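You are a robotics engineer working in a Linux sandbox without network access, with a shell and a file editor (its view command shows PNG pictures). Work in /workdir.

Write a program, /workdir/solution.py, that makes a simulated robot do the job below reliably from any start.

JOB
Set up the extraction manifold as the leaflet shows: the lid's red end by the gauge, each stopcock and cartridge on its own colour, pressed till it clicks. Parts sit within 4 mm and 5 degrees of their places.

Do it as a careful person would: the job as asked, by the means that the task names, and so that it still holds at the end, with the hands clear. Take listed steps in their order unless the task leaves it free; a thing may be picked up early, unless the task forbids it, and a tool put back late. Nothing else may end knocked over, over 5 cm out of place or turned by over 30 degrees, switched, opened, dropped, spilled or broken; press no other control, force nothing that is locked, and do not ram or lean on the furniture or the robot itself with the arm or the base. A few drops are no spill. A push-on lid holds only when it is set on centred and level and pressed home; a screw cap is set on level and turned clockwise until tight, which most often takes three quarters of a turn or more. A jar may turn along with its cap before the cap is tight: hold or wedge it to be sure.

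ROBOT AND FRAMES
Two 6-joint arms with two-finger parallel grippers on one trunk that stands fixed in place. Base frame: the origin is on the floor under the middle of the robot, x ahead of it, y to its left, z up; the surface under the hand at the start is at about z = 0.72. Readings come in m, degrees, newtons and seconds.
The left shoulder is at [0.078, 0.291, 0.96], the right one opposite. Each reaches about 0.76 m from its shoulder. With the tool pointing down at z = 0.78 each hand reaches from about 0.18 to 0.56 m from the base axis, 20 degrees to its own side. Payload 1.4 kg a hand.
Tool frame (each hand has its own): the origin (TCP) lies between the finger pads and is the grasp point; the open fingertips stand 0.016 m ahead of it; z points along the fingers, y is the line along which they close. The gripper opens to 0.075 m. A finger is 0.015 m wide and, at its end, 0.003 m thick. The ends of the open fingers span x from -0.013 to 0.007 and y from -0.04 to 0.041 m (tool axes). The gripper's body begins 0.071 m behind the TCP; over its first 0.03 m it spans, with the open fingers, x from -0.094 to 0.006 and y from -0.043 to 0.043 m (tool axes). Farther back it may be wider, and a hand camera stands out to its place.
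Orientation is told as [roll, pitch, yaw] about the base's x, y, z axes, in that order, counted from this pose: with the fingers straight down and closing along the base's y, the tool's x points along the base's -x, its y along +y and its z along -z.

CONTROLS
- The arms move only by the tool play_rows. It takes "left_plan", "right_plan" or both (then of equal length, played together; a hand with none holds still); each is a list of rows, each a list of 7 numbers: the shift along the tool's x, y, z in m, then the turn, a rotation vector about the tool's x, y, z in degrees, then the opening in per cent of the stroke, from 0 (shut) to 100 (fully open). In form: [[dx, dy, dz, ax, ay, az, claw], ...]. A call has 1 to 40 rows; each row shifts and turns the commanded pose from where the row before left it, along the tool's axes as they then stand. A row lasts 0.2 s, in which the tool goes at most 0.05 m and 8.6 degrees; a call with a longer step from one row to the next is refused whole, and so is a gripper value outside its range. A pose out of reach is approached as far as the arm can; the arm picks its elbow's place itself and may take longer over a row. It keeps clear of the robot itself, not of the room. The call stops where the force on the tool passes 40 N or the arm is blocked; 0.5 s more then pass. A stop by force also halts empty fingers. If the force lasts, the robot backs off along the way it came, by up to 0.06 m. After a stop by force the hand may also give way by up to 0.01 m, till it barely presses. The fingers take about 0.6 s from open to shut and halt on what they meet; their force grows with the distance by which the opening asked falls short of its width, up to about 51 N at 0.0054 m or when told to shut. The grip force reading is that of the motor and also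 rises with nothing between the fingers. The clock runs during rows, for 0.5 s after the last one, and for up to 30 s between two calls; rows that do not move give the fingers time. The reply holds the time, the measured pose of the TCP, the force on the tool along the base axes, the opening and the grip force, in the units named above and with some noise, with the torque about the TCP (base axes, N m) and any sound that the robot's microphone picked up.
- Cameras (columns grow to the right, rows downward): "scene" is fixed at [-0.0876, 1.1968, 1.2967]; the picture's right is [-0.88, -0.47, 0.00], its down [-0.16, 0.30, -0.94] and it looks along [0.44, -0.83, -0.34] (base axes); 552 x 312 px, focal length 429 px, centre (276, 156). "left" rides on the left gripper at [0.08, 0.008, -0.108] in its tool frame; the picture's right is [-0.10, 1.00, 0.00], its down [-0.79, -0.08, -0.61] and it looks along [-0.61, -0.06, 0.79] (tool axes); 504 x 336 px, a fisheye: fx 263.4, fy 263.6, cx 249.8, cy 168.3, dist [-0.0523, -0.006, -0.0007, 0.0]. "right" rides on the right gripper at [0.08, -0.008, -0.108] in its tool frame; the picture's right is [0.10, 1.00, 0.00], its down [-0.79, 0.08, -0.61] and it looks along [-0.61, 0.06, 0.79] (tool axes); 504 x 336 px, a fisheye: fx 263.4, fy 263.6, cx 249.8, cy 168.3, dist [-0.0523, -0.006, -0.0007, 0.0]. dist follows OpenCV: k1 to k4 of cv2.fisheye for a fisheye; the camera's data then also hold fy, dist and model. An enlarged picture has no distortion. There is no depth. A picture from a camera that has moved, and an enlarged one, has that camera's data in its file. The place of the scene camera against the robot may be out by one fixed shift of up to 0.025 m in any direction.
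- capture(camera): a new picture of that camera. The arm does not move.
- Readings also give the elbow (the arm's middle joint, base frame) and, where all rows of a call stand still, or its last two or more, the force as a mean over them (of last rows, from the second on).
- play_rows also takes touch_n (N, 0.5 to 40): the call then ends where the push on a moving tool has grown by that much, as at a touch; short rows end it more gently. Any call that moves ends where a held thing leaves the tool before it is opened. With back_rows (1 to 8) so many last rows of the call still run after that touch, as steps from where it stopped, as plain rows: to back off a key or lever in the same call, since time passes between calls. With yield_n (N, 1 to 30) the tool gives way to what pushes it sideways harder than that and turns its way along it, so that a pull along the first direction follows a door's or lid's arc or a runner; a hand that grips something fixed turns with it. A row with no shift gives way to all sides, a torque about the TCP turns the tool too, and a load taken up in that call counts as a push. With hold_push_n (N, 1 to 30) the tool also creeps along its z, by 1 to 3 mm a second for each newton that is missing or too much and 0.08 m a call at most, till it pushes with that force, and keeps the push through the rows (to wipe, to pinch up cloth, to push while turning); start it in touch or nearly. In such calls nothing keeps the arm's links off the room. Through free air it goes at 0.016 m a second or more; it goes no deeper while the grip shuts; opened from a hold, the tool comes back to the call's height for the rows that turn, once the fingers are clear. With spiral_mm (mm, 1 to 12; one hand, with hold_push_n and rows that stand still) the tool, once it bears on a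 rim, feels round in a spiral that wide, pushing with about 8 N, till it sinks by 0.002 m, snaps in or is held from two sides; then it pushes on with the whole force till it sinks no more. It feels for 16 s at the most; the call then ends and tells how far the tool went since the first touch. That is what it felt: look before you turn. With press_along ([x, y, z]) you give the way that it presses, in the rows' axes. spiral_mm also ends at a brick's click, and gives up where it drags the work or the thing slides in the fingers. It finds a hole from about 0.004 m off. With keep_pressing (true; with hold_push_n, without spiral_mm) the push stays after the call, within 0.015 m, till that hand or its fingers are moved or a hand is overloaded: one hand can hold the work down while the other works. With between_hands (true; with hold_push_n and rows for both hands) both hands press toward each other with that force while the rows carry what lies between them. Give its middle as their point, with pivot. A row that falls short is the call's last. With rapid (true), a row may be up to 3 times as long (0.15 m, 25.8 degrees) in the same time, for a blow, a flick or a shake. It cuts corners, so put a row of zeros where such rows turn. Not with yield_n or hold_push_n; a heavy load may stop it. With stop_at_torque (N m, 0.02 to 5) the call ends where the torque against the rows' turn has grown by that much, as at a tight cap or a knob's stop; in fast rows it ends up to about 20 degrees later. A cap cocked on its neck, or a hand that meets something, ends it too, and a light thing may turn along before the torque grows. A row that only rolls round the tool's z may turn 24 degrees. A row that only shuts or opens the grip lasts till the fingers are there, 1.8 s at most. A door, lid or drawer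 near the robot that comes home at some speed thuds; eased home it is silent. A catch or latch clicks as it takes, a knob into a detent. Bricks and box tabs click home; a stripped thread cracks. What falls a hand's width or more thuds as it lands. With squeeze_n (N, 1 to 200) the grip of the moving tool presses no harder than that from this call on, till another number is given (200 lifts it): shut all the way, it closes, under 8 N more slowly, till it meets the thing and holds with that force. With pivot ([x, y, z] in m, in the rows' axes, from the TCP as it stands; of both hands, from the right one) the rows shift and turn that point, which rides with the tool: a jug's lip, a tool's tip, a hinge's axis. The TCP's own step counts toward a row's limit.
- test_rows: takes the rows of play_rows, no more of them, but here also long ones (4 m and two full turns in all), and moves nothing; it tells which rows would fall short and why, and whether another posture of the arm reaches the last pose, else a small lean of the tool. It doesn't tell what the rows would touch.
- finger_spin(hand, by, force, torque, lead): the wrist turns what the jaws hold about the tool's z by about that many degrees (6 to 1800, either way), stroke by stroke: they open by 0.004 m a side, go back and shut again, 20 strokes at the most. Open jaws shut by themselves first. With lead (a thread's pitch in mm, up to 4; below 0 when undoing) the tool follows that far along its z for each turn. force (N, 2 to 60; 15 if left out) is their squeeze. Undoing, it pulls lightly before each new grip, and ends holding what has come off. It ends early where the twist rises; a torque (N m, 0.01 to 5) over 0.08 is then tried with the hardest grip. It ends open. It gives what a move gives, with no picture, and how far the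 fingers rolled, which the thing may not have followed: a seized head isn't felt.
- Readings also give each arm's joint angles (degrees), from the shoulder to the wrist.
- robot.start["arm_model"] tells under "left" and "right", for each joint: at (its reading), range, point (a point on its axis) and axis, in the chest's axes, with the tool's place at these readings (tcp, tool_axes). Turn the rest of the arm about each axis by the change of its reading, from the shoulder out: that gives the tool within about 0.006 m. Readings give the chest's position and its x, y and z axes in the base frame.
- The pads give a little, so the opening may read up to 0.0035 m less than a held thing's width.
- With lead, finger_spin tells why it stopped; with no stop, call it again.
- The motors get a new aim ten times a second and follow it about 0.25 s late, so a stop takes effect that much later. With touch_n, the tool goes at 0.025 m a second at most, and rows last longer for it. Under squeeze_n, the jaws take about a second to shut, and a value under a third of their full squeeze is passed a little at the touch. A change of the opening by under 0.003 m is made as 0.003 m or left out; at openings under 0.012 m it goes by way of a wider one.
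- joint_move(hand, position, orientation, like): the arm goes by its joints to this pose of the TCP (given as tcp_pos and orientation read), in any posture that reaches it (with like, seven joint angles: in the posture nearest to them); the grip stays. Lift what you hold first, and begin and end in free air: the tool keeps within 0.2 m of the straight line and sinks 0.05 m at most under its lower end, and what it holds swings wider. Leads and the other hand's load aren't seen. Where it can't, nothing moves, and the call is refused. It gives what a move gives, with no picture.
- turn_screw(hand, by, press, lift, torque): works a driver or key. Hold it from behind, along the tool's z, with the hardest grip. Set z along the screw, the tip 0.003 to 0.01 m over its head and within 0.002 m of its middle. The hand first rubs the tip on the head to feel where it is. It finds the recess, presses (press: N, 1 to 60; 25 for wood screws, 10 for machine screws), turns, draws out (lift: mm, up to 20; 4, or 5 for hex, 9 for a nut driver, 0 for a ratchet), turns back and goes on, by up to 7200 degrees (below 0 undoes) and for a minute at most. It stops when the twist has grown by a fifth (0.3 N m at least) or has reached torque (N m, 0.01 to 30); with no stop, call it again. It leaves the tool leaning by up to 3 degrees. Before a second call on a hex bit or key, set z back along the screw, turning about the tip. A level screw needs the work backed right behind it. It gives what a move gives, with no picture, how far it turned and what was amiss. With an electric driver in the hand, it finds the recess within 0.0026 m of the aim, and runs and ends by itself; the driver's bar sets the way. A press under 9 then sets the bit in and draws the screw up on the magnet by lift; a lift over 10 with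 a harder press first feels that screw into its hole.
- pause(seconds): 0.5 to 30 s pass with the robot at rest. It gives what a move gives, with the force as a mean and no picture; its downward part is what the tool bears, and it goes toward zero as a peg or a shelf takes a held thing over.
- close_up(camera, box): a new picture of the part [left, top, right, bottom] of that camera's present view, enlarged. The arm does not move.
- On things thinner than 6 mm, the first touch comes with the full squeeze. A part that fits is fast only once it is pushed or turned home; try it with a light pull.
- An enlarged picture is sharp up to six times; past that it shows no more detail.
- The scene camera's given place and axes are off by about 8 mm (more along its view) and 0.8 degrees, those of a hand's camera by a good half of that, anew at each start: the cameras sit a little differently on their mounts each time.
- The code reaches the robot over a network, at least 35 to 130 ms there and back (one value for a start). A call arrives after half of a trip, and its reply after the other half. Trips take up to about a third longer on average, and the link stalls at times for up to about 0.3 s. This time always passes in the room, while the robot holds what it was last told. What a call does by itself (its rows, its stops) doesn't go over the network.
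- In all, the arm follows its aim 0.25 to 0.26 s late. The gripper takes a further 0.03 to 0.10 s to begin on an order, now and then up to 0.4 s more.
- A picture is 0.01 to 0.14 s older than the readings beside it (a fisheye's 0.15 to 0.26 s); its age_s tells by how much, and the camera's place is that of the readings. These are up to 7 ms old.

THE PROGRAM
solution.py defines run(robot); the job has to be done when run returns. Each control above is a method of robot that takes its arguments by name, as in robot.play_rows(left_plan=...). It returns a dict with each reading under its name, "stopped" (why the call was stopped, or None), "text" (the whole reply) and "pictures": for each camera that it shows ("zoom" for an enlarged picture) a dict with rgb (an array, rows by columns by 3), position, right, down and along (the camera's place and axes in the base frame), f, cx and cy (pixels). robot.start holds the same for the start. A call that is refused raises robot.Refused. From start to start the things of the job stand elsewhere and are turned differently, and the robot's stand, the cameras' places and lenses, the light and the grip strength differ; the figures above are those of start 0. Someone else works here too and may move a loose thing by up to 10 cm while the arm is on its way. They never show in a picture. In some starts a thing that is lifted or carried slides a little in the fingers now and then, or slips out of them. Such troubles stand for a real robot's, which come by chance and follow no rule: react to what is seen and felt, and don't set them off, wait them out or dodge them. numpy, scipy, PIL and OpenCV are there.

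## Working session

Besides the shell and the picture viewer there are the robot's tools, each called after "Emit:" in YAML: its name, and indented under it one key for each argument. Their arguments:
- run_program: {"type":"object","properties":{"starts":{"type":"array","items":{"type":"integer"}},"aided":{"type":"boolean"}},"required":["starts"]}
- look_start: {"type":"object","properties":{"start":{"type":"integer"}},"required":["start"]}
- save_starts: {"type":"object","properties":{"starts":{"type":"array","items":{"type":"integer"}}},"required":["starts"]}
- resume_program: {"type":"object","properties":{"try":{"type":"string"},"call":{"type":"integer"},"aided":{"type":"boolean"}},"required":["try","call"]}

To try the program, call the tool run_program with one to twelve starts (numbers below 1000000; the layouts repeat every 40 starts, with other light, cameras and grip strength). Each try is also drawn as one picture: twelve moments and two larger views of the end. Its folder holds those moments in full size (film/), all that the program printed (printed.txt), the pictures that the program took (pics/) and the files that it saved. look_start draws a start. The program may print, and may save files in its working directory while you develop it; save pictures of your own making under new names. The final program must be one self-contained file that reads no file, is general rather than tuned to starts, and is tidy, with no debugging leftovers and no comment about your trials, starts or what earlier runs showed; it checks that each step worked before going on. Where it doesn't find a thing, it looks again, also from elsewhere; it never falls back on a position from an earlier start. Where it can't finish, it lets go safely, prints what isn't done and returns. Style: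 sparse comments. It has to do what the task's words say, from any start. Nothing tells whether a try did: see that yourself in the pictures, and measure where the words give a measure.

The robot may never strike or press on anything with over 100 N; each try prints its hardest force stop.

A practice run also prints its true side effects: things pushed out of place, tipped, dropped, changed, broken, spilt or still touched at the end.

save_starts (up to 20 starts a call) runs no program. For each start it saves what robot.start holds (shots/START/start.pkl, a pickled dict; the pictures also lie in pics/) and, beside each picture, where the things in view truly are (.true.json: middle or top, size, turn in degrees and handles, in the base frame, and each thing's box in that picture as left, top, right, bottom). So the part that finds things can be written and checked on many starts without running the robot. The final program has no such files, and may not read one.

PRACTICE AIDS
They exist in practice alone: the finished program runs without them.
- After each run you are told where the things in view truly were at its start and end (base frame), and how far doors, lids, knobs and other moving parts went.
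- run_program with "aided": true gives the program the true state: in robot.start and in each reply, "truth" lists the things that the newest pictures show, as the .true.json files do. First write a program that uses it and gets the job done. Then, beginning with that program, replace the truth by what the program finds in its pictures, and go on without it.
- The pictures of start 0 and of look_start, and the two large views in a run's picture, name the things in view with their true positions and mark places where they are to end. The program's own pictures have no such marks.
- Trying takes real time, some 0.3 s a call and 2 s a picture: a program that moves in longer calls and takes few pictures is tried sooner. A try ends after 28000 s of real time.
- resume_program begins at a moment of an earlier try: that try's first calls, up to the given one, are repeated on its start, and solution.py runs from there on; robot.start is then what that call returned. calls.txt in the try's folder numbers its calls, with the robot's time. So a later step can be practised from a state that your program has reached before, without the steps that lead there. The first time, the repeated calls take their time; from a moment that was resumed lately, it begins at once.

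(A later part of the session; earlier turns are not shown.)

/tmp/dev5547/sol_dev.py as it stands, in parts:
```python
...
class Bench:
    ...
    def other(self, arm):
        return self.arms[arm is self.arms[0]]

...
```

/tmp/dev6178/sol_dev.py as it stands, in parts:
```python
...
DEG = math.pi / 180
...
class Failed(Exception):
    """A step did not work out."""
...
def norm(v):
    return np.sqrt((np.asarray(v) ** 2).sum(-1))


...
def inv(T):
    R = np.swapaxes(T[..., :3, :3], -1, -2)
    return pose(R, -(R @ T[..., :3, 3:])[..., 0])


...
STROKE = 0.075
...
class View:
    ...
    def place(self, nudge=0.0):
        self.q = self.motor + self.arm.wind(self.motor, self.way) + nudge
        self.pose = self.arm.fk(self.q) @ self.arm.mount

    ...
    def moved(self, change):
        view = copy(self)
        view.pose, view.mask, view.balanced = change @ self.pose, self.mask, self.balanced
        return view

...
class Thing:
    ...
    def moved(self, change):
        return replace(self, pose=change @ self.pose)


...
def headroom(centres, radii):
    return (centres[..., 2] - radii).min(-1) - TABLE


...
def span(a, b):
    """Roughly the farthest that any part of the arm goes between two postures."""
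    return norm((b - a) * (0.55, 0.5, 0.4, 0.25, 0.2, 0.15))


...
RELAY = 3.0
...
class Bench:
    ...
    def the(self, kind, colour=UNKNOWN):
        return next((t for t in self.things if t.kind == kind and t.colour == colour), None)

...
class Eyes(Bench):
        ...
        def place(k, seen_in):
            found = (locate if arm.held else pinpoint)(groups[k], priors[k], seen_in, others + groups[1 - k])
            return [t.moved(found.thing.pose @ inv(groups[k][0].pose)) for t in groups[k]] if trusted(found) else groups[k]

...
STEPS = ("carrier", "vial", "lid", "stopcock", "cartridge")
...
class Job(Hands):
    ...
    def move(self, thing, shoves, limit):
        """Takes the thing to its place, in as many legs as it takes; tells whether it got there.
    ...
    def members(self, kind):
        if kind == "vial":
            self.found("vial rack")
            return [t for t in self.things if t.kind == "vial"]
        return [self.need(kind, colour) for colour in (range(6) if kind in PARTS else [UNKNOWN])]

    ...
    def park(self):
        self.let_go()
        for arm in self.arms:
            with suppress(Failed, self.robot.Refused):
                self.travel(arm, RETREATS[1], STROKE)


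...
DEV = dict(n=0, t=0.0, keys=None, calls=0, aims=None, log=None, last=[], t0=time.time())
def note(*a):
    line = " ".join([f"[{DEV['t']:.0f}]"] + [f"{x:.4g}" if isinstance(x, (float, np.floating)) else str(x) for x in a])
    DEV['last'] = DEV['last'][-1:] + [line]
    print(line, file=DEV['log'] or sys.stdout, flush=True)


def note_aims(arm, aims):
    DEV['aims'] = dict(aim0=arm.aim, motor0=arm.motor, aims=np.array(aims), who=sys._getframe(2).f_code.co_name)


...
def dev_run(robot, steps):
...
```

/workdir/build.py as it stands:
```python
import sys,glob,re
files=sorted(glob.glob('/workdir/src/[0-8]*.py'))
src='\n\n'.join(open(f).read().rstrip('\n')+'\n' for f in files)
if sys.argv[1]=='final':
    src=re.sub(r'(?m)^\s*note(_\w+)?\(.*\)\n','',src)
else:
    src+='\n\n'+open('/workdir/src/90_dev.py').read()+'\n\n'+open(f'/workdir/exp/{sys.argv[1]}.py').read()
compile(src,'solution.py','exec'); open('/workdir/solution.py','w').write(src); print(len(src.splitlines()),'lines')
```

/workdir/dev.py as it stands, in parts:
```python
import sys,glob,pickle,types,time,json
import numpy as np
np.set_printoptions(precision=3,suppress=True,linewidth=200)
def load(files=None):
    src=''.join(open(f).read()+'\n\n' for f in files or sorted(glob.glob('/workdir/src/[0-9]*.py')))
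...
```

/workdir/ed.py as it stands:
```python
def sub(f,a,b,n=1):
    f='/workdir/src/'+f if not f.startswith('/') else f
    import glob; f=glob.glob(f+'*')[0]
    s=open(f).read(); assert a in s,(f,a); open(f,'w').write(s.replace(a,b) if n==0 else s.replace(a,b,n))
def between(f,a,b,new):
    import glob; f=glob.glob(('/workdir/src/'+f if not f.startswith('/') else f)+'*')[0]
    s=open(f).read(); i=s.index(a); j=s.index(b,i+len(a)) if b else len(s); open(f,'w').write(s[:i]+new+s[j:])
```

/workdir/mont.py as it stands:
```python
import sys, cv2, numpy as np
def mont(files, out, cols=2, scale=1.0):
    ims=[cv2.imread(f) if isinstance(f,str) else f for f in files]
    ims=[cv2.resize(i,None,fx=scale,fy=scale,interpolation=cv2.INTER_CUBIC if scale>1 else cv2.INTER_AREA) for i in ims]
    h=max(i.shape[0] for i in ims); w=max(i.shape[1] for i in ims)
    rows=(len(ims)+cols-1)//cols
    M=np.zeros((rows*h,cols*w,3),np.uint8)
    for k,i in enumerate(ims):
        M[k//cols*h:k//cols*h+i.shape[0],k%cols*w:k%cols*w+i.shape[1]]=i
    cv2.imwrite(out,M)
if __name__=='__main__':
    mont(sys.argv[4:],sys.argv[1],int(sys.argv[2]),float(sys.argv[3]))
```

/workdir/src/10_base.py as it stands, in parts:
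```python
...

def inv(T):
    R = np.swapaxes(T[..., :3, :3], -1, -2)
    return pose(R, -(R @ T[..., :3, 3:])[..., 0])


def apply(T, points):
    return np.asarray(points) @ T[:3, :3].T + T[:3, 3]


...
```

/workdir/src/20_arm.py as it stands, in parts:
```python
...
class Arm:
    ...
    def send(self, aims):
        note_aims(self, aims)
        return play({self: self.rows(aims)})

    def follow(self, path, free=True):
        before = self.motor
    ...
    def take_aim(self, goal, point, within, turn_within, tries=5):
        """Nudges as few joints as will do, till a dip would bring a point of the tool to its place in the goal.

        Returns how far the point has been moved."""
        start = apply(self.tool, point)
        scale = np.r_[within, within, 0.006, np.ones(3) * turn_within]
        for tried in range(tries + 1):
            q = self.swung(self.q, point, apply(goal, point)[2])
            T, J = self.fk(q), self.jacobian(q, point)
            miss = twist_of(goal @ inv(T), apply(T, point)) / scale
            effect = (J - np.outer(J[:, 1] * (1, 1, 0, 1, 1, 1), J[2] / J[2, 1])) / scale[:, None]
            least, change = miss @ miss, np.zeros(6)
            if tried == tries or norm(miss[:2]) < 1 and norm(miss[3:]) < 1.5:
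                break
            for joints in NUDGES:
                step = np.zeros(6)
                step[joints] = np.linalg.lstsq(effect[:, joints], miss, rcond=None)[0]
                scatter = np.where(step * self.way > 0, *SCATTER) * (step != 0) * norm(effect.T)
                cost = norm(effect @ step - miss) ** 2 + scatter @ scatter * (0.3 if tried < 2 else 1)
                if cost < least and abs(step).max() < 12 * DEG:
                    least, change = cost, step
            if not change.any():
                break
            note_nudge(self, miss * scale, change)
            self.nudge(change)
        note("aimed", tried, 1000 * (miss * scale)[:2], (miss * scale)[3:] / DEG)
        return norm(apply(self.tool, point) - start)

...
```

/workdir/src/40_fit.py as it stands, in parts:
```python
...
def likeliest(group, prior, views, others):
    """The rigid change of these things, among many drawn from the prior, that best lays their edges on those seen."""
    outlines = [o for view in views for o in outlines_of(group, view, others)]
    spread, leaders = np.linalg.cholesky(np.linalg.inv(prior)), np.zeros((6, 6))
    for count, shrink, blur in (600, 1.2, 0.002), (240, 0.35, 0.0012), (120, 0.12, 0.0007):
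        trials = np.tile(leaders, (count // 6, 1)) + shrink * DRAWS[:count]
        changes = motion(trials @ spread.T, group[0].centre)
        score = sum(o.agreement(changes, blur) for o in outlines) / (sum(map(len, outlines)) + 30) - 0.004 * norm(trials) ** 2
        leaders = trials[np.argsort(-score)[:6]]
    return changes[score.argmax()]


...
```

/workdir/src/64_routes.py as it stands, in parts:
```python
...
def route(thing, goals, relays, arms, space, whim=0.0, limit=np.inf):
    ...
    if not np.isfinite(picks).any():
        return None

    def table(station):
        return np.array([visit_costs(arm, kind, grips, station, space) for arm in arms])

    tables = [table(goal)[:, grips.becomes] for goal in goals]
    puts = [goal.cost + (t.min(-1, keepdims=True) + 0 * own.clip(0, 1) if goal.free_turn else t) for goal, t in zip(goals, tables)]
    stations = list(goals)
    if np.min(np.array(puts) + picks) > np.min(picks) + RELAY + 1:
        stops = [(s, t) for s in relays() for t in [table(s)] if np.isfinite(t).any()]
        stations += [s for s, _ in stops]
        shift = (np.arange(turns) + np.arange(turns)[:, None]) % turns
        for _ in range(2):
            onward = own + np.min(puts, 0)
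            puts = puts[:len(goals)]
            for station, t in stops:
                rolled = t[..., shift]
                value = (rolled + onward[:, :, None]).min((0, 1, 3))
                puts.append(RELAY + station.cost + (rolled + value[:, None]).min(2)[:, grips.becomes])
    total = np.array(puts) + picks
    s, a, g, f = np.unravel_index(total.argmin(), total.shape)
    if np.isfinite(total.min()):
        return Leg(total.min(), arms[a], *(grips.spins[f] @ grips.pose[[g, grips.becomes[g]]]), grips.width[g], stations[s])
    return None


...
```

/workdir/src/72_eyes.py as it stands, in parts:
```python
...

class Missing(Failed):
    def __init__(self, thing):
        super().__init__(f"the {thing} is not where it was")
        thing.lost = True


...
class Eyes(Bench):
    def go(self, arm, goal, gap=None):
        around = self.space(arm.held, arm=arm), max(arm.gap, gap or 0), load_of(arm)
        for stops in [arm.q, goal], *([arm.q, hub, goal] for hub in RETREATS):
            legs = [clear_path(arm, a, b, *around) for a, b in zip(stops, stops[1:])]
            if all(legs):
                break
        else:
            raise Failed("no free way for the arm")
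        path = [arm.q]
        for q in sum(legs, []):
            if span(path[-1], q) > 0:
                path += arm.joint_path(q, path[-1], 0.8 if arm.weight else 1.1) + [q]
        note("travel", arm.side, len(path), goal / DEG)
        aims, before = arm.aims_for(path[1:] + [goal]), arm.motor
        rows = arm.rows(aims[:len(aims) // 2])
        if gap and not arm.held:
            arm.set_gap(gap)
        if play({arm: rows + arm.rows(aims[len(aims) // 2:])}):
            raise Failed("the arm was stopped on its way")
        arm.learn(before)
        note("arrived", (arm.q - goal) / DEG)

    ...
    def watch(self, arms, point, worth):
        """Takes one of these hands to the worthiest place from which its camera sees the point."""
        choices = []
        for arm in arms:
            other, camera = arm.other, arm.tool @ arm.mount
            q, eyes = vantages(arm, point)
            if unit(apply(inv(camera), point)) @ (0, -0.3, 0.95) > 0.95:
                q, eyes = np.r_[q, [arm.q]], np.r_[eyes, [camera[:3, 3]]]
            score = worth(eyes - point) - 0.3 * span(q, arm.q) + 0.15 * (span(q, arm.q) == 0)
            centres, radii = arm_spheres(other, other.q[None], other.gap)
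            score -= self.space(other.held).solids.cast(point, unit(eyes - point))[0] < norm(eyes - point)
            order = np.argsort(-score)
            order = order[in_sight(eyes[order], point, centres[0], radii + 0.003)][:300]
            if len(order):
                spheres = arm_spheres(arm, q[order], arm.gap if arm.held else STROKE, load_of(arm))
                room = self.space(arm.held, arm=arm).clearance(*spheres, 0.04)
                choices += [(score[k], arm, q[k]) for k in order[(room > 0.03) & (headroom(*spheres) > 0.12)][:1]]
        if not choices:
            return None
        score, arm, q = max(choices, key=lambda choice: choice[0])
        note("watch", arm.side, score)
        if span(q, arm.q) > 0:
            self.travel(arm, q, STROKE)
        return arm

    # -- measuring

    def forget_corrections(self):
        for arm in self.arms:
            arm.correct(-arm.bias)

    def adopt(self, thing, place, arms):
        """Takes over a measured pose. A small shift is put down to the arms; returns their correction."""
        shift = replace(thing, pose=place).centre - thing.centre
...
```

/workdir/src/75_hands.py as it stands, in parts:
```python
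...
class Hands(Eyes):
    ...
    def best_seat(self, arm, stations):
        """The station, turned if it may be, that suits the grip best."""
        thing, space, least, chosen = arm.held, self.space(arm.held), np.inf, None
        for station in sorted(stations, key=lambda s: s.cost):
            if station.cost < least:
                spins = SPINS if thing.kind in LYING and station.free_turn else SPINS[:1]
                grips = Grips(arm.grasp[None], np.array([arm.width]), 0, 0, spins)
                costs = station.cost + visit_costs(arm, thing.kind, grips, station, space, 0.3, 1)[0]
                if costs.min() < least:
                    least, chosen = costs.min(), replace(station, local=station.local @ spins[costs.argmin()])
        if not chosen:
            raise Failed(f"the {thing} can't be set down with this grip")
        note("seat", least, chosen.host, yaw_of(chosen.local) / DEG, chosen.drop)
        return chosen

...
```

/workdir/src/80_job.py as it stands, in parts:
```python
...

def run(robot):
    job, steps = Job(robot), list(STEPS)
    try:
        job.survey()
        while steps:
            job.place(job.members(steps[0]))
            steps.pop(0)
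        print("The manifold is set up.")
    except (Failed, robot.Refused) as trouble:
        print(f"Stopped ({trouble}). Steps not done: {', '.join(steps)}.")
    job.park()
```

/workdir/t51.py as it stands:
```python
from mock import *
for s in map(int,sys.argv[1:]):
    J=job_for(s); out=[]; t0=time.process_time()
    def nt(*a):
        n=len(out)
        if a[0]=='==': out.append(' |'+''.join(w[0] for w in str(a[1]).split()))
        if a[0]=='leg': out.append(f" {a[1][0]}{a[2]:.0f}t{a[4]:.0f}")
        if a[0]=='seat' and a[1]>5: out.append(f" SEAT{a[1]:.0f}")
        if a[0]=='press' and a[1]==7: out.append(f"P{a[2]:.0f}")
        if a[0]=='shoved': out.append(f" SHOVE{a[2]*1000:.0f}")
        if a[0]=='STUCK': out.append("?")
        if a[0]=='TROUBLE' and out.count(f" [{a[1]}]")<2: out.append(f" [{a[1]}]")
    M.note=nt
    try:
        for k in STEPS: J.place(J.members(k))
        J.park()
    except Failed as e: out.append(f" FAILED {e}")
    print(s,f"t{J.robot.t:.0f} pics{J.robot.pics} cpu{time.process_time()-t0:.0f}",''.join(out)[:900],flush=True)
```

```bash
cd /workdir && cat > /tmp/e4.py <<'E'
from ed import *
between('10','def inv(T):','def apply','')
sub('10','import numpy as np\n','import numpy as np\nfrom numpy.linalg import inv\n')
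sub('40','np.linalg.inv(prior)','inv(prior)')
sub('20','''        note_aims(self, aims)
''','''        note_aims(self, aims)
        if abs(np.diff([self.aim, *aims], axis=0)).max() > 30 * DEG:
            raise Failed("a pose is out of the arm's reach")
''')
sub('20','''            least, change = miss @ miss, np.zeros(6)
''','''            least, change = miss @ miss, np.zeros(6)
            if norm((miss * scale)[:3]) > 0.04 or norm((miss * scale)[3:]) > 25 * DEG:
                raise Failed("the hand is far from its aim")
''')
E
PYTHONPATH=/workdir python3 /tmp/e4.py && grep -n "linalg.inv" src/*.py; (timeout 500 python3 t51.py 1 8 2 3 4 5 > /tmp/a.txt 2>&1 & timeout 500 python3 t51.py 6 7 10 11 0 > /tmp/b.txt 2>&1; wait; tail -n 12 /tmp/a.txt /tmp/b.txt)
```

```text
==> /tmp/a.txt <==
1 t925 pics164 cpu28  |c l2t10 |v l0t-0 |v l0t-0 |v l0t-0 |v l0t15 |v l0t15 |v l0t30 |l? |l? |l? SHOVE65 r3t55 |rs r8t90 l0t30P17 |os l10t-180 r5t70 l0t30P17 |ys r5t70 l0t30P18 |gs l5t70 l0t30P18 |bs l5t70 l0t-0P39 |ps r5t70 l0t30P19 |rc l3t-50P14 |oc l5t-60P14 |yc l8t-90 l1t-42P16 |gc r5t70P11 |bc l2t-60P16 |pc l1t-42P18
8 t1707 pics250 cpu58  |c l9t10 l5t55 |v r0t45 |v r0t45 |v r0t30 |v r0t45 |v r0t45 |v l0t30 |l? |l? |l? SHOVE65 r14t40 l9t-20 l3t55 |rs r10t90 l5t55 r1t30P15 |os r6t70 r2t45P13 |ys r2t45P13 |gs? |bs r9t-180 l8t70 l4t62P11 |ps r7t70 l3t45P13 |gs? |gs? SHOVE65 r8t70 l7t45 r3t45P12 |rc r3t-30P13 |oc r3t-42 [the hand is far from its aim] [the hand is far from its aim] SEAT10 r3t-42 SEAT10 r3t-42 SEAT10 r3t-42 |yc r4t-60P12 |gc r4t70P11 |bc r9t90 SEAT6 SEAT6P10 |pc r6t70 SEAT10 l3t62P12 |oc r6t-60 SEAT6P12
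2 t891 pics149 cpu27  |c l1t10 |v l0t15 |v l0t15 |v l0t15 |v l0t15 |v l0t15 |v l0t15 |l r2t40 |rs l1t30P21 |os r9t90 l0t30P19 |ys r5t70 l0t15P28 |gs r8t90 l0t15P30 |bs l1t-0P43 |ps r6t-180 l3t55P11 |rc l2t-30P15 |oc r6t80 SEAT5P10 |yc r6t120 l1t-42P17 |gc r3t62P13 |bc r3t-30P13 |pc l2t-42P19
3 t970 pics168 cpu30  |c l1t20 |v l0t15 |v l0t30 |v l0t30 |v l0t30 |v l0t30 |v l0t15 |l r6t50 l1t-0 |rs l5t70 l0t30P23 |os l6t-180 l1t-60P15 |ys l6t-60 l1t15P32 |gs r9t-60 l5t70 l1t15P34 |bs l5t80 l0t30P17 |ps r5t70 l1t15P39 |rc l6t-60P15 |oc l2t-42P16 |yc l1t-50P16 |gc r7t70 SEAT6 SEAT6P10 |bc r6t-42 l1t-42P18 |pc l1t-42P19
4 t900 pics153 cpu30  |c l1t20 |v l0t-0 |v l0t-0 |v l0t-0 |v l0t15 |v l0t15 |v l0t30 |l r5t40 l0t-0 |rs r8t-50 l0t30P17 |os l10t-75 r5t70 l0t30P18 |ys r5t80 l1t15P29 |gs l10t-180 l4t70P11 |bs r6t-180 l1t62P18 |ps l1t30P32 |rc l2t-30P15 |oc r6t70 SEAT5P10 |yc l6t70P15 |gc r9t90 SEAT6P10 |bc r4t-50P12 |pc r3t-50P12
5 t967 pics167 cpu32  |c? |c? |c l3t10 |v l0t-0 |v l0t-0 |v l0t-0 |v l0t15 |v l0t15 |v l0t30 |l? |l? |l r11t30 r5t40 l0t-0 |rs r6t-50 l1t45P23 |os r9t-180 r5t70 l0t15P33 |ys r6t90 l0t15P31 |gs l0t15P28 |bs r5t70 l1t30P22 |ps r5t70 l1t45P16 |rc l1t-42P19 |oc r7t-42 l2t-42P18 |yc l1t-42P16 |gc r7t70 SEAT6P9 |bc l2t-50P15 |pc l3t-42P14

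==> /tmp/b.txt <==
6 t1186 pics195 cpu35  |c l4t-20 |v l0t15 |v l0t15 |v l0t30 |v l0t30 |v l0t30 |v l0t30 |l r7t40 l1t40 |rs l10t90 l5t45 l2t45P13 |os l6t70 l1t30P15 |ys r10t-180 l5t70 l1t45P16 |gs r4t30 l0t30P16 |bs r4t15 l1t30P18 |ps r6t80 l1t30P15 |rc? |oc r6t-50 SEAT6 SEAT6 SEAT6 [the hand is far from its aim] SEAT6 SEAT6 SEAT6 [the hand is far from its aim] SEAT10 l2t62P13 |yc l3t-42P13 |gc r6t70 SEAT6 SEAT6P9 |bc r8t80 SEAT6P9 |pc r9t-90 l1t62P15 |rc r5t-42P11
7 t1051 pics176 cpu27  |c l1t10 |v l0t-0 |v l0t-0 |v l0t-0 |v l0t-0 |v l0t15 |v l0t15 |l r5t40 l1t-0 |rs r5t80 l1t-0P40 |os r6t-50 l1t30P16 |ys r6t70 l1t-0P36 |gs l1t15P25 |bs r8t80 l1t15P29 |ps l1t30P24 |rc l1t-42P19 |oc r7t-42 l2t-50P17 |yc l1t-30P21 |gc r6t-42 l1t-42P17 |bc l2t-42P17 |pc r7t-42 l2t-42P15
10 t931 pics162 cpu26  |c l1t10 |v l0t-0 |v l0t15 |v l0t15 |v l0t15 |v l0t15 |v l0t15 |l l6t50 l1t-0 |rs l6t80 l0t30P17 |os r6t90 l1t-0P33 |ys r5t70 l0t15P28 |gs r5t70 l0t-0P42 |bs l0t-0P47 |ps l9t80 l5t70 l0t15P32 |rc l1t-42P16 |oc l2t-42P17 |yc l7t80P12 |gc r6t-42 l1t-42P18 |bc l1t-42P19 |pc l1t-42P19
11 t956 pics161 cpu24  |c l2t20 |v l0t-0 |v l0t-0 |v l0t-0 |v l0t15 |v l0t15 |v l0t30 |l r3t50 |rs r8t90 l1t30P17 |os l1t-15P18 |ys l0t30P19 |gs l5t80 l0t45P16 |bs l5t70 l0t30P19 |ps l6t-60 l0t30P23 |rc l4t-50 [the hand is far from its aim] [the hand is far from its aim] SEAT10 l2t-42P14 |oc l5t-60P14 |yc l2t-42P17 |gc l1t-42P17 |bc l1t-42P18 |pc l1t-42P19
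0 t948 pics154 cpu31  |c l1t20 |v l0t-0 |v l0t15 |v l0t15 |v l0t30 |v l0t30 |v l0t30 |l r6t50 l1t20 |rs? |os l9t-180 r5t70 l1t15P30 |ys r6t70 l1t15P26 |gs l1t30P15 |bs r6t70 l2t62P14 |ps r11t90 l3t62P12 |rs? |rs? SHOVE35 r10t-180 r3t55P12 |rc l2t-50P16 |oc r9t80 SEAT5P10 |yc l2t-30P16 |gc r6t70 SEAT6P9 |bc l3t-42P13 |pc l5t-42P12
```

```bash
cd /workdir && cat > /tmp/e5.py <<'E'
from ed import *
between('72','''                choices += [(score[k], arm, q[k])''','    # -- measuring','''                choices += [(score[k], arm, q[k]) for k in order[(room > 0.03) & (headroom(*spheres) > 0.12)][:48:8]]
        for score, arm, q in sorted(choices, key=lambda choice: -choice[0]):
            note("watch", arm.side, score)
            with suppress(Barred):
                if span(q, arm.q) > 0:
                    (self.go if arm.other.held else self.travel)(arm, q, STROKE)
                return arm
        return None

''')
sub('72','raise Failed("no free way for the arm")','raise Barred("no free way for the arm")')
sub('72','class Missing(Failed):','''class Barred(Failed):
    """No way was found for the arm, and it has not moved."""


class Missing(Failed):''')
E
PYTHONPATH=/workdir python3 /tmp/e5.py && (timeout 500 python3 t51.py 8 9 > /tmp/a.txt 2>&1 & timeout 500 python3 t51.py 6 11 > /tmp/b.txt 2>&1; wait; tail -n 12 /tmp/a.txt /tmp/b.txt)
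```

```text
==> /tmp/a.txt <==
8 t1085 pics179 cpu37  |c l9t10 l5t55 |v r0t45 |v r0t45 |v r0t30 |v r0t45 |v r0t45 |v l0t30 |l? |l? |l? SHOVE65 r14t40 l9t-20 l3t55 |rs r10t90 l5t55 r1t30P15 |os r6t70 r2t45P13 |ys r2t45P13 |gs? |bs r9t-180 l8t70 l4t62P11 |ps r7t70 l3t45P13 |gs? |gs? SHOVE65 r8t70 l7t45 r3t45P12 |rc r3t-30P13 |oc r3t-42P12 |yc r4t-60P12 |gc r4t70P11 |bc r9t90 SEAT6P10 |pc r6t70P10
9 t951 pics159 cpu24  |c l3t40 |v r0t30 |v r0t30 |v r0t30 |v r0t30 |v l0t30 |v r1t45 |l? |l? |l? SHOVE65 r2t30 |rs r7t70 l0t30P16 |os l6t90 l1t30P15 |ys r5t80 l5t45 r1t30P17 |gs r8t90 r1t45P16 |bs r8t-105 r2t-50P15 |ps r0t15P24 |rc r4t-60P12 |oc r8t-60P12 |yc r4t62P14 |gc r3t-50P14 |bc r1t-30P15 |pc r5t80P11

==> /tmp/b.txt <==
6 t1238 pics223 cpu36  |c l4t-20 |v l0t15 |v l0t15 |v l0t30 |v l0t30 |v l0t30 |v l0t30 |l r7t40 l1t40 |rs l10t90 l5t45 l2t45P13 |os l6t70 l1t30P15 |ys r10t-180 l5t70 l5t45 r5t-0 r4t-0 r4t-0 r4t-0 r4t-0 r4t-0 l4t45P16 |gs r4t15 l1t30P18 |bs r4t15 l1t30P18 |ps r6t80 l1t30P15 |rc? |oc r6t-50 SEAT6P11 |yc l3t-42P13 |gc r6t70 SEAT6P9 |bc r8t80 SEAT6P9 |pc r9t-90 l1t62P15 |rc r5t-42P11
11 t814 pics144 cpu20  |c l2t20 |v l0t-0 |v l0t-0 |v l0t-0 |v l0t15 |v l0t15 |v l0t30 |l r3t50 |rs r8t90 l1t30P17 |os l1t55P15 |ys l0t30P19 |gs l5t80 l0t45P16 |bs l5t70 l0t30P19 |ps l6t-60 l0t-0P42 |rc l4t-50P13 |oc l5t-60P14 |yc l2t-42P17 |gc l1t-42P17 |bc l1t-42P18 |pc l1t-42P19
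```

```bash
cd /workdir && cat > /tmp/e6.py <<'E'
from ed import *
sub('64','''    stations = list(goals)
''','''    stations = list(goals)
''')
between('64','        stations += [s for s, _ in stops]','    total = ','''        shift = (np.arange(turns) + np.arange(turns)[:, None]) % turns
        for _ in range(2):
            onward = own + np.min(puts, 0)
            puts, stations = puts[:len(goals)], list(goals)
            for station, t in stops:
                # What it costs to get on from the relay, for each turn that the thing may be left in.
                rolled = t[..., shift]
                value = (rolled + onward[:, :, None]).min((0, 1, 3))
                if np.isfinite(value).any():
                    puts.append(RELAY + station.cost + (rolled + value[:, None]).min(2)[:, grips.becomes])
                    stations.append(replace(station, cost=np.minimum(value - value.min(), 5)))
''')
sub('75','''        for station in sorted(stations, key=lambda s: s.cost):
            if station.cost < least:''','''        for station in sorted(stations, key=lambda s: np.min(s.cost)):
            if np.min(station.cost) < least:''')
open('/workdir/exp/e.py','w').write('''def run(robot):
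    DEV['limit'] = 900
    def steps(job):
        for kind, c in (("cartridge", 2), ("cartridge", 3), ("stopcock", 1), ("cartridge", 1), ("stopcock", 0)):
            job.move(job.the(kind, c), 2, 7)
    dev_run(robot, steps)
''')
open('/workdir/exp/w.py','w').write('''whole_run = run


def run(robot):
    DEV['limit'] = 2100
    def steps(job):
        for kind in STEPS:
            job.place(job.members(kind))
        job.park()
        print("DONE", round(DEV['t']))
    dev_run(robot, steps)
''')
E
PYTHONPATH=/workdir python3 /tmp/e6.py && (timeout 500 python3 t51.py 8 > /tmp/a.txt 2>&1 & timeout 500 python3 t51.py 6 > /tmp/b.txt 2>&1; wait; tail -n 12 /tmp/a.txt /tmp/b.txt); python3 build.py e; grep CHECKPOINT runs/013_start0/log.txt | tail -3; ls runs/013_start0/cp_*
```

```text
==> /tmp/a.txt <==
8 t977 pics160 cpu34  |c l9t10 l5t55 |v r0t45 |v r0t45 |v r0t30 |v r0t45 |v r0t45 |v l0t30 |l? |l? |l? SHOVE65 r14t40 l9t-20 l3t55 |rs r10t90 r1t45P14 |os r6t70 r2t45P13 |ys r2t45P13 |gs? |bs r9t-180 l4t70P12 |ps r7t70 l2t30P13 |gs? |gs? SHOVE65 r8t70 r3t45P13 |rc r3t-30P13 |oc r3t-42P12 |yc r4t-60P12 |gc r4t70P11 |bc r9t90 SEAT6P10 |pc r6t70P10

==> /tmp/b.txt <==
6 t1001 pics167 cpu30  |c l4t-20 |v l0t15 |v l0t15 |v l0t30 |v l0t30 |v l0t30 |v l0t30 |l r7t40 l1t40 |rs l10t90 l2t45P13 |os l6t70 l1t30P15 |ys r10t-180 l5t70 l1t30P16 |gs r4t30 l0t30P16 |bs r4t15 l0t30P16 |ps r6t80 l0t30P15 |rc? |oc r6t-50 SEAT6P11 |yc l3t-42P13 |gc r6t70 SEAT6P9 |bc r8t80 SEAT6P9 |pc r9t-90 l1t62P15 |rc r5t-42P11
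2727 lines
[263] CHECKPOINT lid call 175 cpu 23 wall 510
[321] CHECKPOINT yellow stopcock call 209 cpu 28 wall 605
[389] CHECKPOINT green stopcock call 257 cpu 32 wall 717
runs/013_start0/cp_145.5.pkl
runs/013_start0/cp_185.4.pkl
runs/013_start0/cp_265.0.pkl
runs/013_start0/cp_323.2.pkl
runs/013_start0/cp_391.6.pkl
runs/013_start0/cp_53.5.pkl
runs/013_start0/cp_99.2.pkl
```

Emit:
resume_program:
  try: "013_start0"
  call: 257

```text
start 0: the program ran to its end; ended at 901 s after 483 calls; force stops 0; side effects: spe cartridge yellow is still touched; picture: runs/015_start0/film.png
truly, at the start (base frame, m): vacuum tank middle [0.518, 0.132, 0.779], turned 0.0 degrees; vial carrier middle [0.533, 0.354, 0.753], turned -98.0 degrees; collection vial middle [0.32, 0.447, 0.773], turned -79.0 degrees; collection vial middle [0.328, 0.408, 0.773], turned -79.0 degrees; collection vial middle [0.335, 0.369, 0.773], turned -79.0 degrees; collection vial middle [0.343, 0.329, 0.773], turned -79.0 degrees; collection vial middle [0.351, 0.29, 0.773], turned -79.0 degrees; collection vial middle [0.358, 0.251, 0.773], turned -79.0 degrees; manifold lid middle [0.638, -0.128, 0.736], turned 140.0 degrees; red stopcock middle [0.407, -0.112, 0.728], turned -39.0 degrees; orange stopcock middle [0.329, 0.094, 0.728], turned -88.0 degrees; yellow stopcock middle [0.386, -0.321, 0.728], turned 159.0 degrees; green stopcock middle [0.365, -0.105, 0.749], turned -90.0 degrees; blue stopcock middle [0.302, -0.007, 0.728], turned 24.0 degrees; purple stopcock middle [0.413, -0.228, 0.728], turned -49.0 degrees; red cartridge middle [0.468, -0.028, 0.763], turned -89.0 degrees
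truly, at the end (base frame, m): vacuum tank middle [0.518, 0.132, 0.779], turned 0.0 degrees; vial carrier middle [0.528, 0.143, 0.762], turned -180.0 degrees; collection vial middle [0.32, 0.447, 0.773], turned -79.0 degrees; collection vial middle [0.328, 0.408, 0.773], turned -79.0 degrees; collection vial middle [0.336, 0.369, 0.773], turned -79.0 degrees; collection vial middle [0.344, 0.329, 0.773], turned -79.0 degrees; collection vial middle [0.511, 0.144, 0.78], turned -97.0 degrees; collection vial middle [0.44, 0.143, 0.78], turned -82.0 degrees; manifold lid middle [0.529, 0.144, 0.846], turned 0.0 degrees; red stopcock middle [0.407, -0.112, 0.728], turned -39.0 degrees; orange stopcock middle [0.329, 0.094, 0.728], turned -88.0 degrees; yellow stopcock middle [0.509, 0.144, 0.874], turned -97.0 degrees; green stopcock middle [0.547, 0.141, 0.874], turned 1.0 degrees; blue stopcock middle [0.302, -0.007, 0.728], turned 24.0 degrees; purple stopcock middle [0.413, -0.228, 0.728], turned -49.0 degrees; red cartridge middle [0.468, -0.028, 0.763], turned -89.0 degrees
EXC TimeoutError('limit') after [899] PECK cartridge stopcock 6 [-0.12  0.32 -2.97]
```

```bash
cd /workdir && grep -vE "nudge|travel|arrived|watch|aimed" runs/015_start0/log.txt | cut -c1-135 | head -70
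```

```text
[0] anchored left True [-0.08  0.12 -0.07 -0.2   0.27 -0.24]
[0] anchored right True [-0.05 -0.21  0.24 -0.24 -0.23  0.02]
[0] == yellow cartridge 2 7
[0] leg left 2.037 tilt -42 [-5.55  4.26 54.51] w0.015 to yellow stopcock [0.5  0.14 0.89]
[404] SAYS left joints allow a turn about the tool's z of: [10.0, -230.0]
[404] fit1 spot yellow cartridge q0.97 [-1.65 -2.15 -0.7 ] [ 0.56 -0.49  0.  ]
[406] SAYS left joints allow a turn about the tool's z of: [10.0, -230.0]
[406] fit2 spot yellow cartridge q0.93 1.00/231 0.90/265 [ 0.91  0.76 -0.25] [ 0.57 -0.44  0.02]
[407] SAYS left joints allow a turn about the tool's z of: [10.0, -230.0]
[409] SAYS left joints allow a turn about the tool's z of: [10.0, -230.0]
[410] SAYS left joints allow a turn about the tool's z of: [10.0, -230.0]
[412] SAYS left joints allow a turn about the tool's z of: [10.0, -230.0]
[412] SAYS left joints allow a turn about the tool's z of: [10.0, -230.0]
[415] SAYS left joints allow a turn about the tool's z of: [10.0, -230.0]
[415] shut 0.0134 [ 0.   -0.   -1.14] 0.1573
[417] SAYS left joints allow a turn about the tool's z of: [10.0, -230.0]
[417] fit3 hold yellow cartridge q0.78 [-0.6  -0.62  0.7 ] [-0.44  0.4   0.03]
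[417] seat 0.6335 yellow stopcock -172.5 0
[420] SAYS left joints allow a turn about the tool's z of: [20.0, -220.0]
[425] fit4 sight yellow cartridge q0.61 0.71/47 0.60/178 [-0.04 -0.09  0.27] [ 0.1   0.14 -0.22]
[425] fit4 sight lid q0.63 0.64/319 0.64/225 [-2.84 -2.91 -4.46] [0.31 0.47 0.73]
[427] SAYS left joints allow a turn about the tool's z of: [20.0, -210.0]
[428] SAYS left joints allow a turn about the tool's z of: [20.0, -210.0]
[429] SAYS left joints allow a turn about the tool's z of: [20.0, -210.0]
[430] SAYS left joints allow a turn about the tool's z of: [20.0, -220.0]
[431] SAYS left joints allow a turn about the tool's z of: [20.0, -210.0]
[431] fit5 sight yellow cartridge q0.67 0.74/54 0.67/179 [-0.11  0.06 -0.28] [0.04 0.28 0.13]
[431] fit5 sight lid q0.63 0.66/304 0.59/183 [-0.26 -1.12  0.1 ] [-0.13  0.05 -0.13]
[433] SAYS left joints allow a turn about the tool's z of: [20.0, -210.0]
[434] SAYS left joints allow a turn about the tool's z of: [20.0, -220.0]
[435] SAYS left joints allow a turn about the tool's z of: [20.0, -220.0]
[435] dipped [ 0.64  0.64 -1.29]
[436] SAYS left joints allow a turn about the tool's z of: [20.0, -220.0]
[436] PECK cartridge stopcock 0 [ 1.21  2.33 -2.44]
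[438] SAYS left joints allow a turn about the tool's z of: [20.0, -220.0]
[438] fit6 sight yellow cartridge q0.60 0.68/53 0.59/179 [-0.02  0.03  0.26] [ 0.09 -0.01 -0.38]
[438] fit6 sight lid q0.61 0.65/331 0.55/215 [1.63 3.   1.18] [ 0.24 -0.36  0.37]
[440] SAYS left joints allow a turn about the tool's z of: [20.0, -220.0]
[440] dipped [ 0.94  0.74 -2.24]
[441] SAYS left joints allow a turn about the tool's z of: [20.0, -220.0]
[441] PECK cartridge stopcock 1 [ 1.19  0.59 -3.47]
[443] SAYS left joints allow a turn about the tool's z of: [20.0, -220.0]
[443] fit7 sight yellow cartridge q0.63 0.78/60 0.60/180 [ 0.1  -0.06 -0.15] [-0.13 -0.1   0.07]
[443] fit7 sight lid q0.64 0.67/337 0.62/226 [ 1.37  0.52 -0.68] [-0.12 -0.02  0.03]
[445] SAYS left joints allow a turn about the tool's z of: [20.0, -220.0]
[446] SAYS left joints allow a turn about the tool's z of: [20.0, -220.0]
[446] fit8 sight yellow cartridge q0.62 0.70/47 0.61/180 [ 0.2  -0.07 -0.05] [-0.14 -0.31  0.11]
[446] fit8 sight lid q0.64 0.67/303 0.61/204 [-0.52 -2.15 -0.01] [ 0.01  0.25 -0.37]
[447] SAYS left joints allow a turn about the tool's z of: [20.0, -90.0]
[449] SAYS left joints allow a turn about the tool's z of: [20.0, -220.0]
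[449] dipped [ 1.24  0.58 -1.84]
[450] SAYS left joints allow a turn about the tool's z of: [20.0, -220.0]
[450] PECK cartridge stopcock 2 [ 1.07  0.69 -3.18]
[452] SAYS left joints allow a turn about the tool's z of: [20.0, -220.0]
[452] fit9 sight yellow cartridge q0.58 0.72/46 0.57/190 [-0.24 -0.04  0.26] [-0.22  0.58 -0.1 ]
[452] fit9 sight lid q0.64 0.66/330 0.61/183 [0.04 0.83 0.33] [0.   0.02 0.06]
[454] SAYS left joints allow a turn about the tool's z of: [20.0, -210.0]
[455] SAYS left joints allow a turn about the tool's z of: [20.0, -210.0]
[456] SAYS left joints allow a turn about the tool's z of: [20.0, -210.0]
[456] dipped [-2.34  0.89 -1.18]
[457] SAYS left joints allow a turn about the tool's z of: [20.0, -210.0]
[457] PECK cartridge stopcock 3 [-0.98  3.31 -1.57]
[459] SAYS left joints allow a turn about the tool's z of: [20.0, -210.0]
[459] fit10 sight yellow cartridge q0.61 0.73/53 0.59/192 [-0.07  0.04  0.21] [ 0.05  0.04 -0.26]
[459] fit10 sight lid q0.65 0.67/320 0.63/223 [ 0.43  0.81 -0.25] [ 0.14  0.   -0.25]
[461] SAYS left joints allow a turn about the tool's z of: [20.0, -220.0]
[462] SAYS left joints allow a turn about the tool's z of: [20.0, -220.0]
[462] fit11 sight yellow cartridge q0.54 0.65/47 0.52/193 [-0.06  0.03 -0.  ] [ 0.03  0.09 -0.32]
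[462] fit11 sight lid q0.63 0.65/324 0.62/201 [-0.26 -0.93  0.41] [-0.02 -0.16  0.08]
[464] SAYS left joints allow a turn about the tool's z of: [20.0, -220.0]
```

View /workdir/runs/015_start0/film.png

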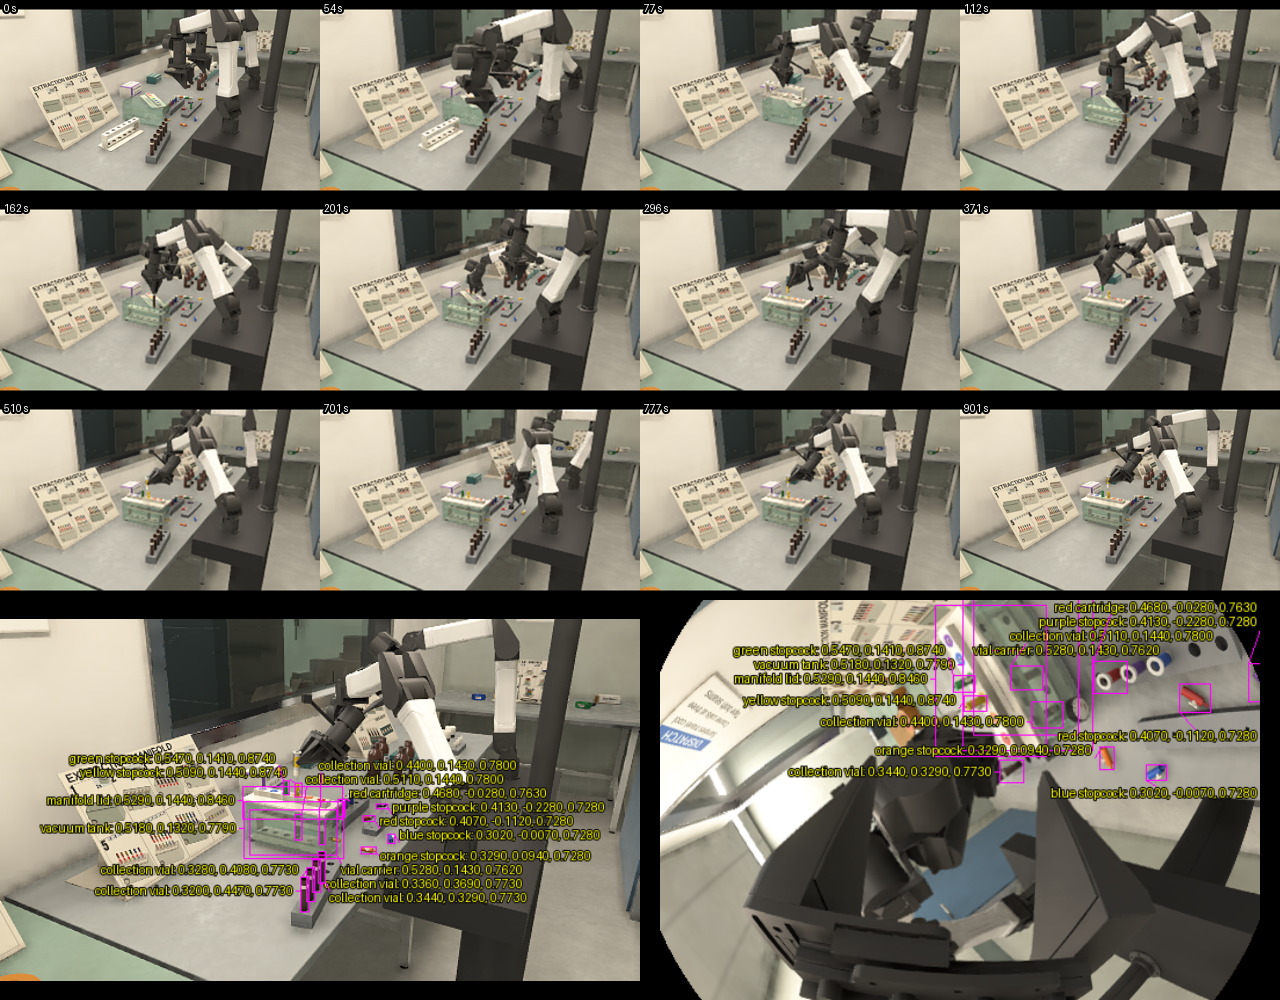

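```bash
cd /workdir && grep -E "PECK|TROUBLE|seat|leg" runs/015_start0/log.txt | sed 's/PECK cartridge stopcock//; s/  */ /g' | cut -c1-70 | tr '\n' '|' | cut -c1-2600; python3 mont.py v/b.png 4 0.75 runs/015_start0/f00{5,6,7,9}_sight0.jpg runs/015_start0/f00{5,6,7,9}_sight1.jpg
```

```text
[0] leg left 2.037 tilt -42 [-5.55 4.26 54.51] w0.015 to yellow stopco|[417] seat 0.6335 yellow stopcock -172.5 0|[436] 0 [ 1.21 2.33 -2.44]|[441] 1 [ 1.19 0.59 -3.47]|[450] 2 [ 1.07 0.69 -3.18]|[457] 3 [-0.98 3.31 -1.57]|[470] 4 [ 6.65 4.38 -8.68]|[482] 5 [ 0.4 1.04 -3.73]|[490] 6 [ 1.07 4.89 -0.92]|[499] 7 [ 3.25 0.65 -0.91]|[512] 8 [ 5.91 5.37 -1.51]|[524] 9 [-2.16 0.64 -1.64]|[538] 10 [ 3.13 5.86 -0.68]|[554] 11 [ 3.13 -3.58 -0.38]|[554] TROUBLE the yellow cartridge did not go in [0.5 0.14 0.93]|[555] seat 0.5303 yellow stopcock -172.5 0|[573] 0 [ 1.42 1.88 -2.54]|[579] 1 [ 0.1 0.1 -2.96]|[586] 2 [ 4.43 1.54 -1.16]|[600] 3 [-1.11 3.96 -1.29]|[607] 4 [ 3.55 4.3 -0.88]|[616] 5 [ 0.4 1.37 -3.71]|[630] 6 [ 1.48 2.5 -3.09]|[636] 7 [ 3.2 -1.71 -0.82]|[645] 8 [ 4.19 6.41 -9.13]|[654] 9 [-2.18 0.56 -0.91]|[668] 10 [ 1.37 7.4 -1.12]|[680] 11 [ 1.08 -2.3 -1.1 ]|[680] TROUBLE the yellow cartridge did not go in [0.5 0.14 0.93]|[681] seat 10.25 None 178.3 0|[699] leg left 1.487 tilt -42 [-3.5 6.06 54.51] w0.015 to yellow stopc|[711] seat 0.7078 yellow stopcock -150 0|[729] 0 [ 0.74 0.03 -2.63]|[738] 1 [ 0.3 0.14 -2.93]|[744] 2 [ 1.15 0.17 -2.52]|[753] 3 [-0.09 0.22 -3.36]|[760] 4 [ 2.89 4.78 -0.63]|[767] 5 [-1.14 -0.16 -0.66]|[772] 6 [-0.7 5.34 -1.44]|[785] 7 [ 4.79 -0.26 -0.91]|[795] 8 [ 7.89 1.18 -6.41]|[807] 9 [-3.42 -0.94 -0.99]|[821] 10 [ 1.42 6.44 -0.89]|[829] 11 [ 0.55 -3.88 -0.74]|[829] TROUBLE the yellow cartridge did not go in [0.5 0.14 0.93]|[830] seat 0.6178 yellow stopcock -150 0|[847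] 0 [ 0.52 -0.35 -2.62]|[852] 1 [ 0.53 0.1 -2.88]|[859] 2 [ 2.93 0.98 -0.92]|[867] 3 [-2.58 1.05 -0.47]|[878] 4 [ 2.9 3.2 -1.09]|[887] 5 [ 0.32 -2.98 -0.46]|[899] 6 [-0.12 0.32 -2.97]|
```

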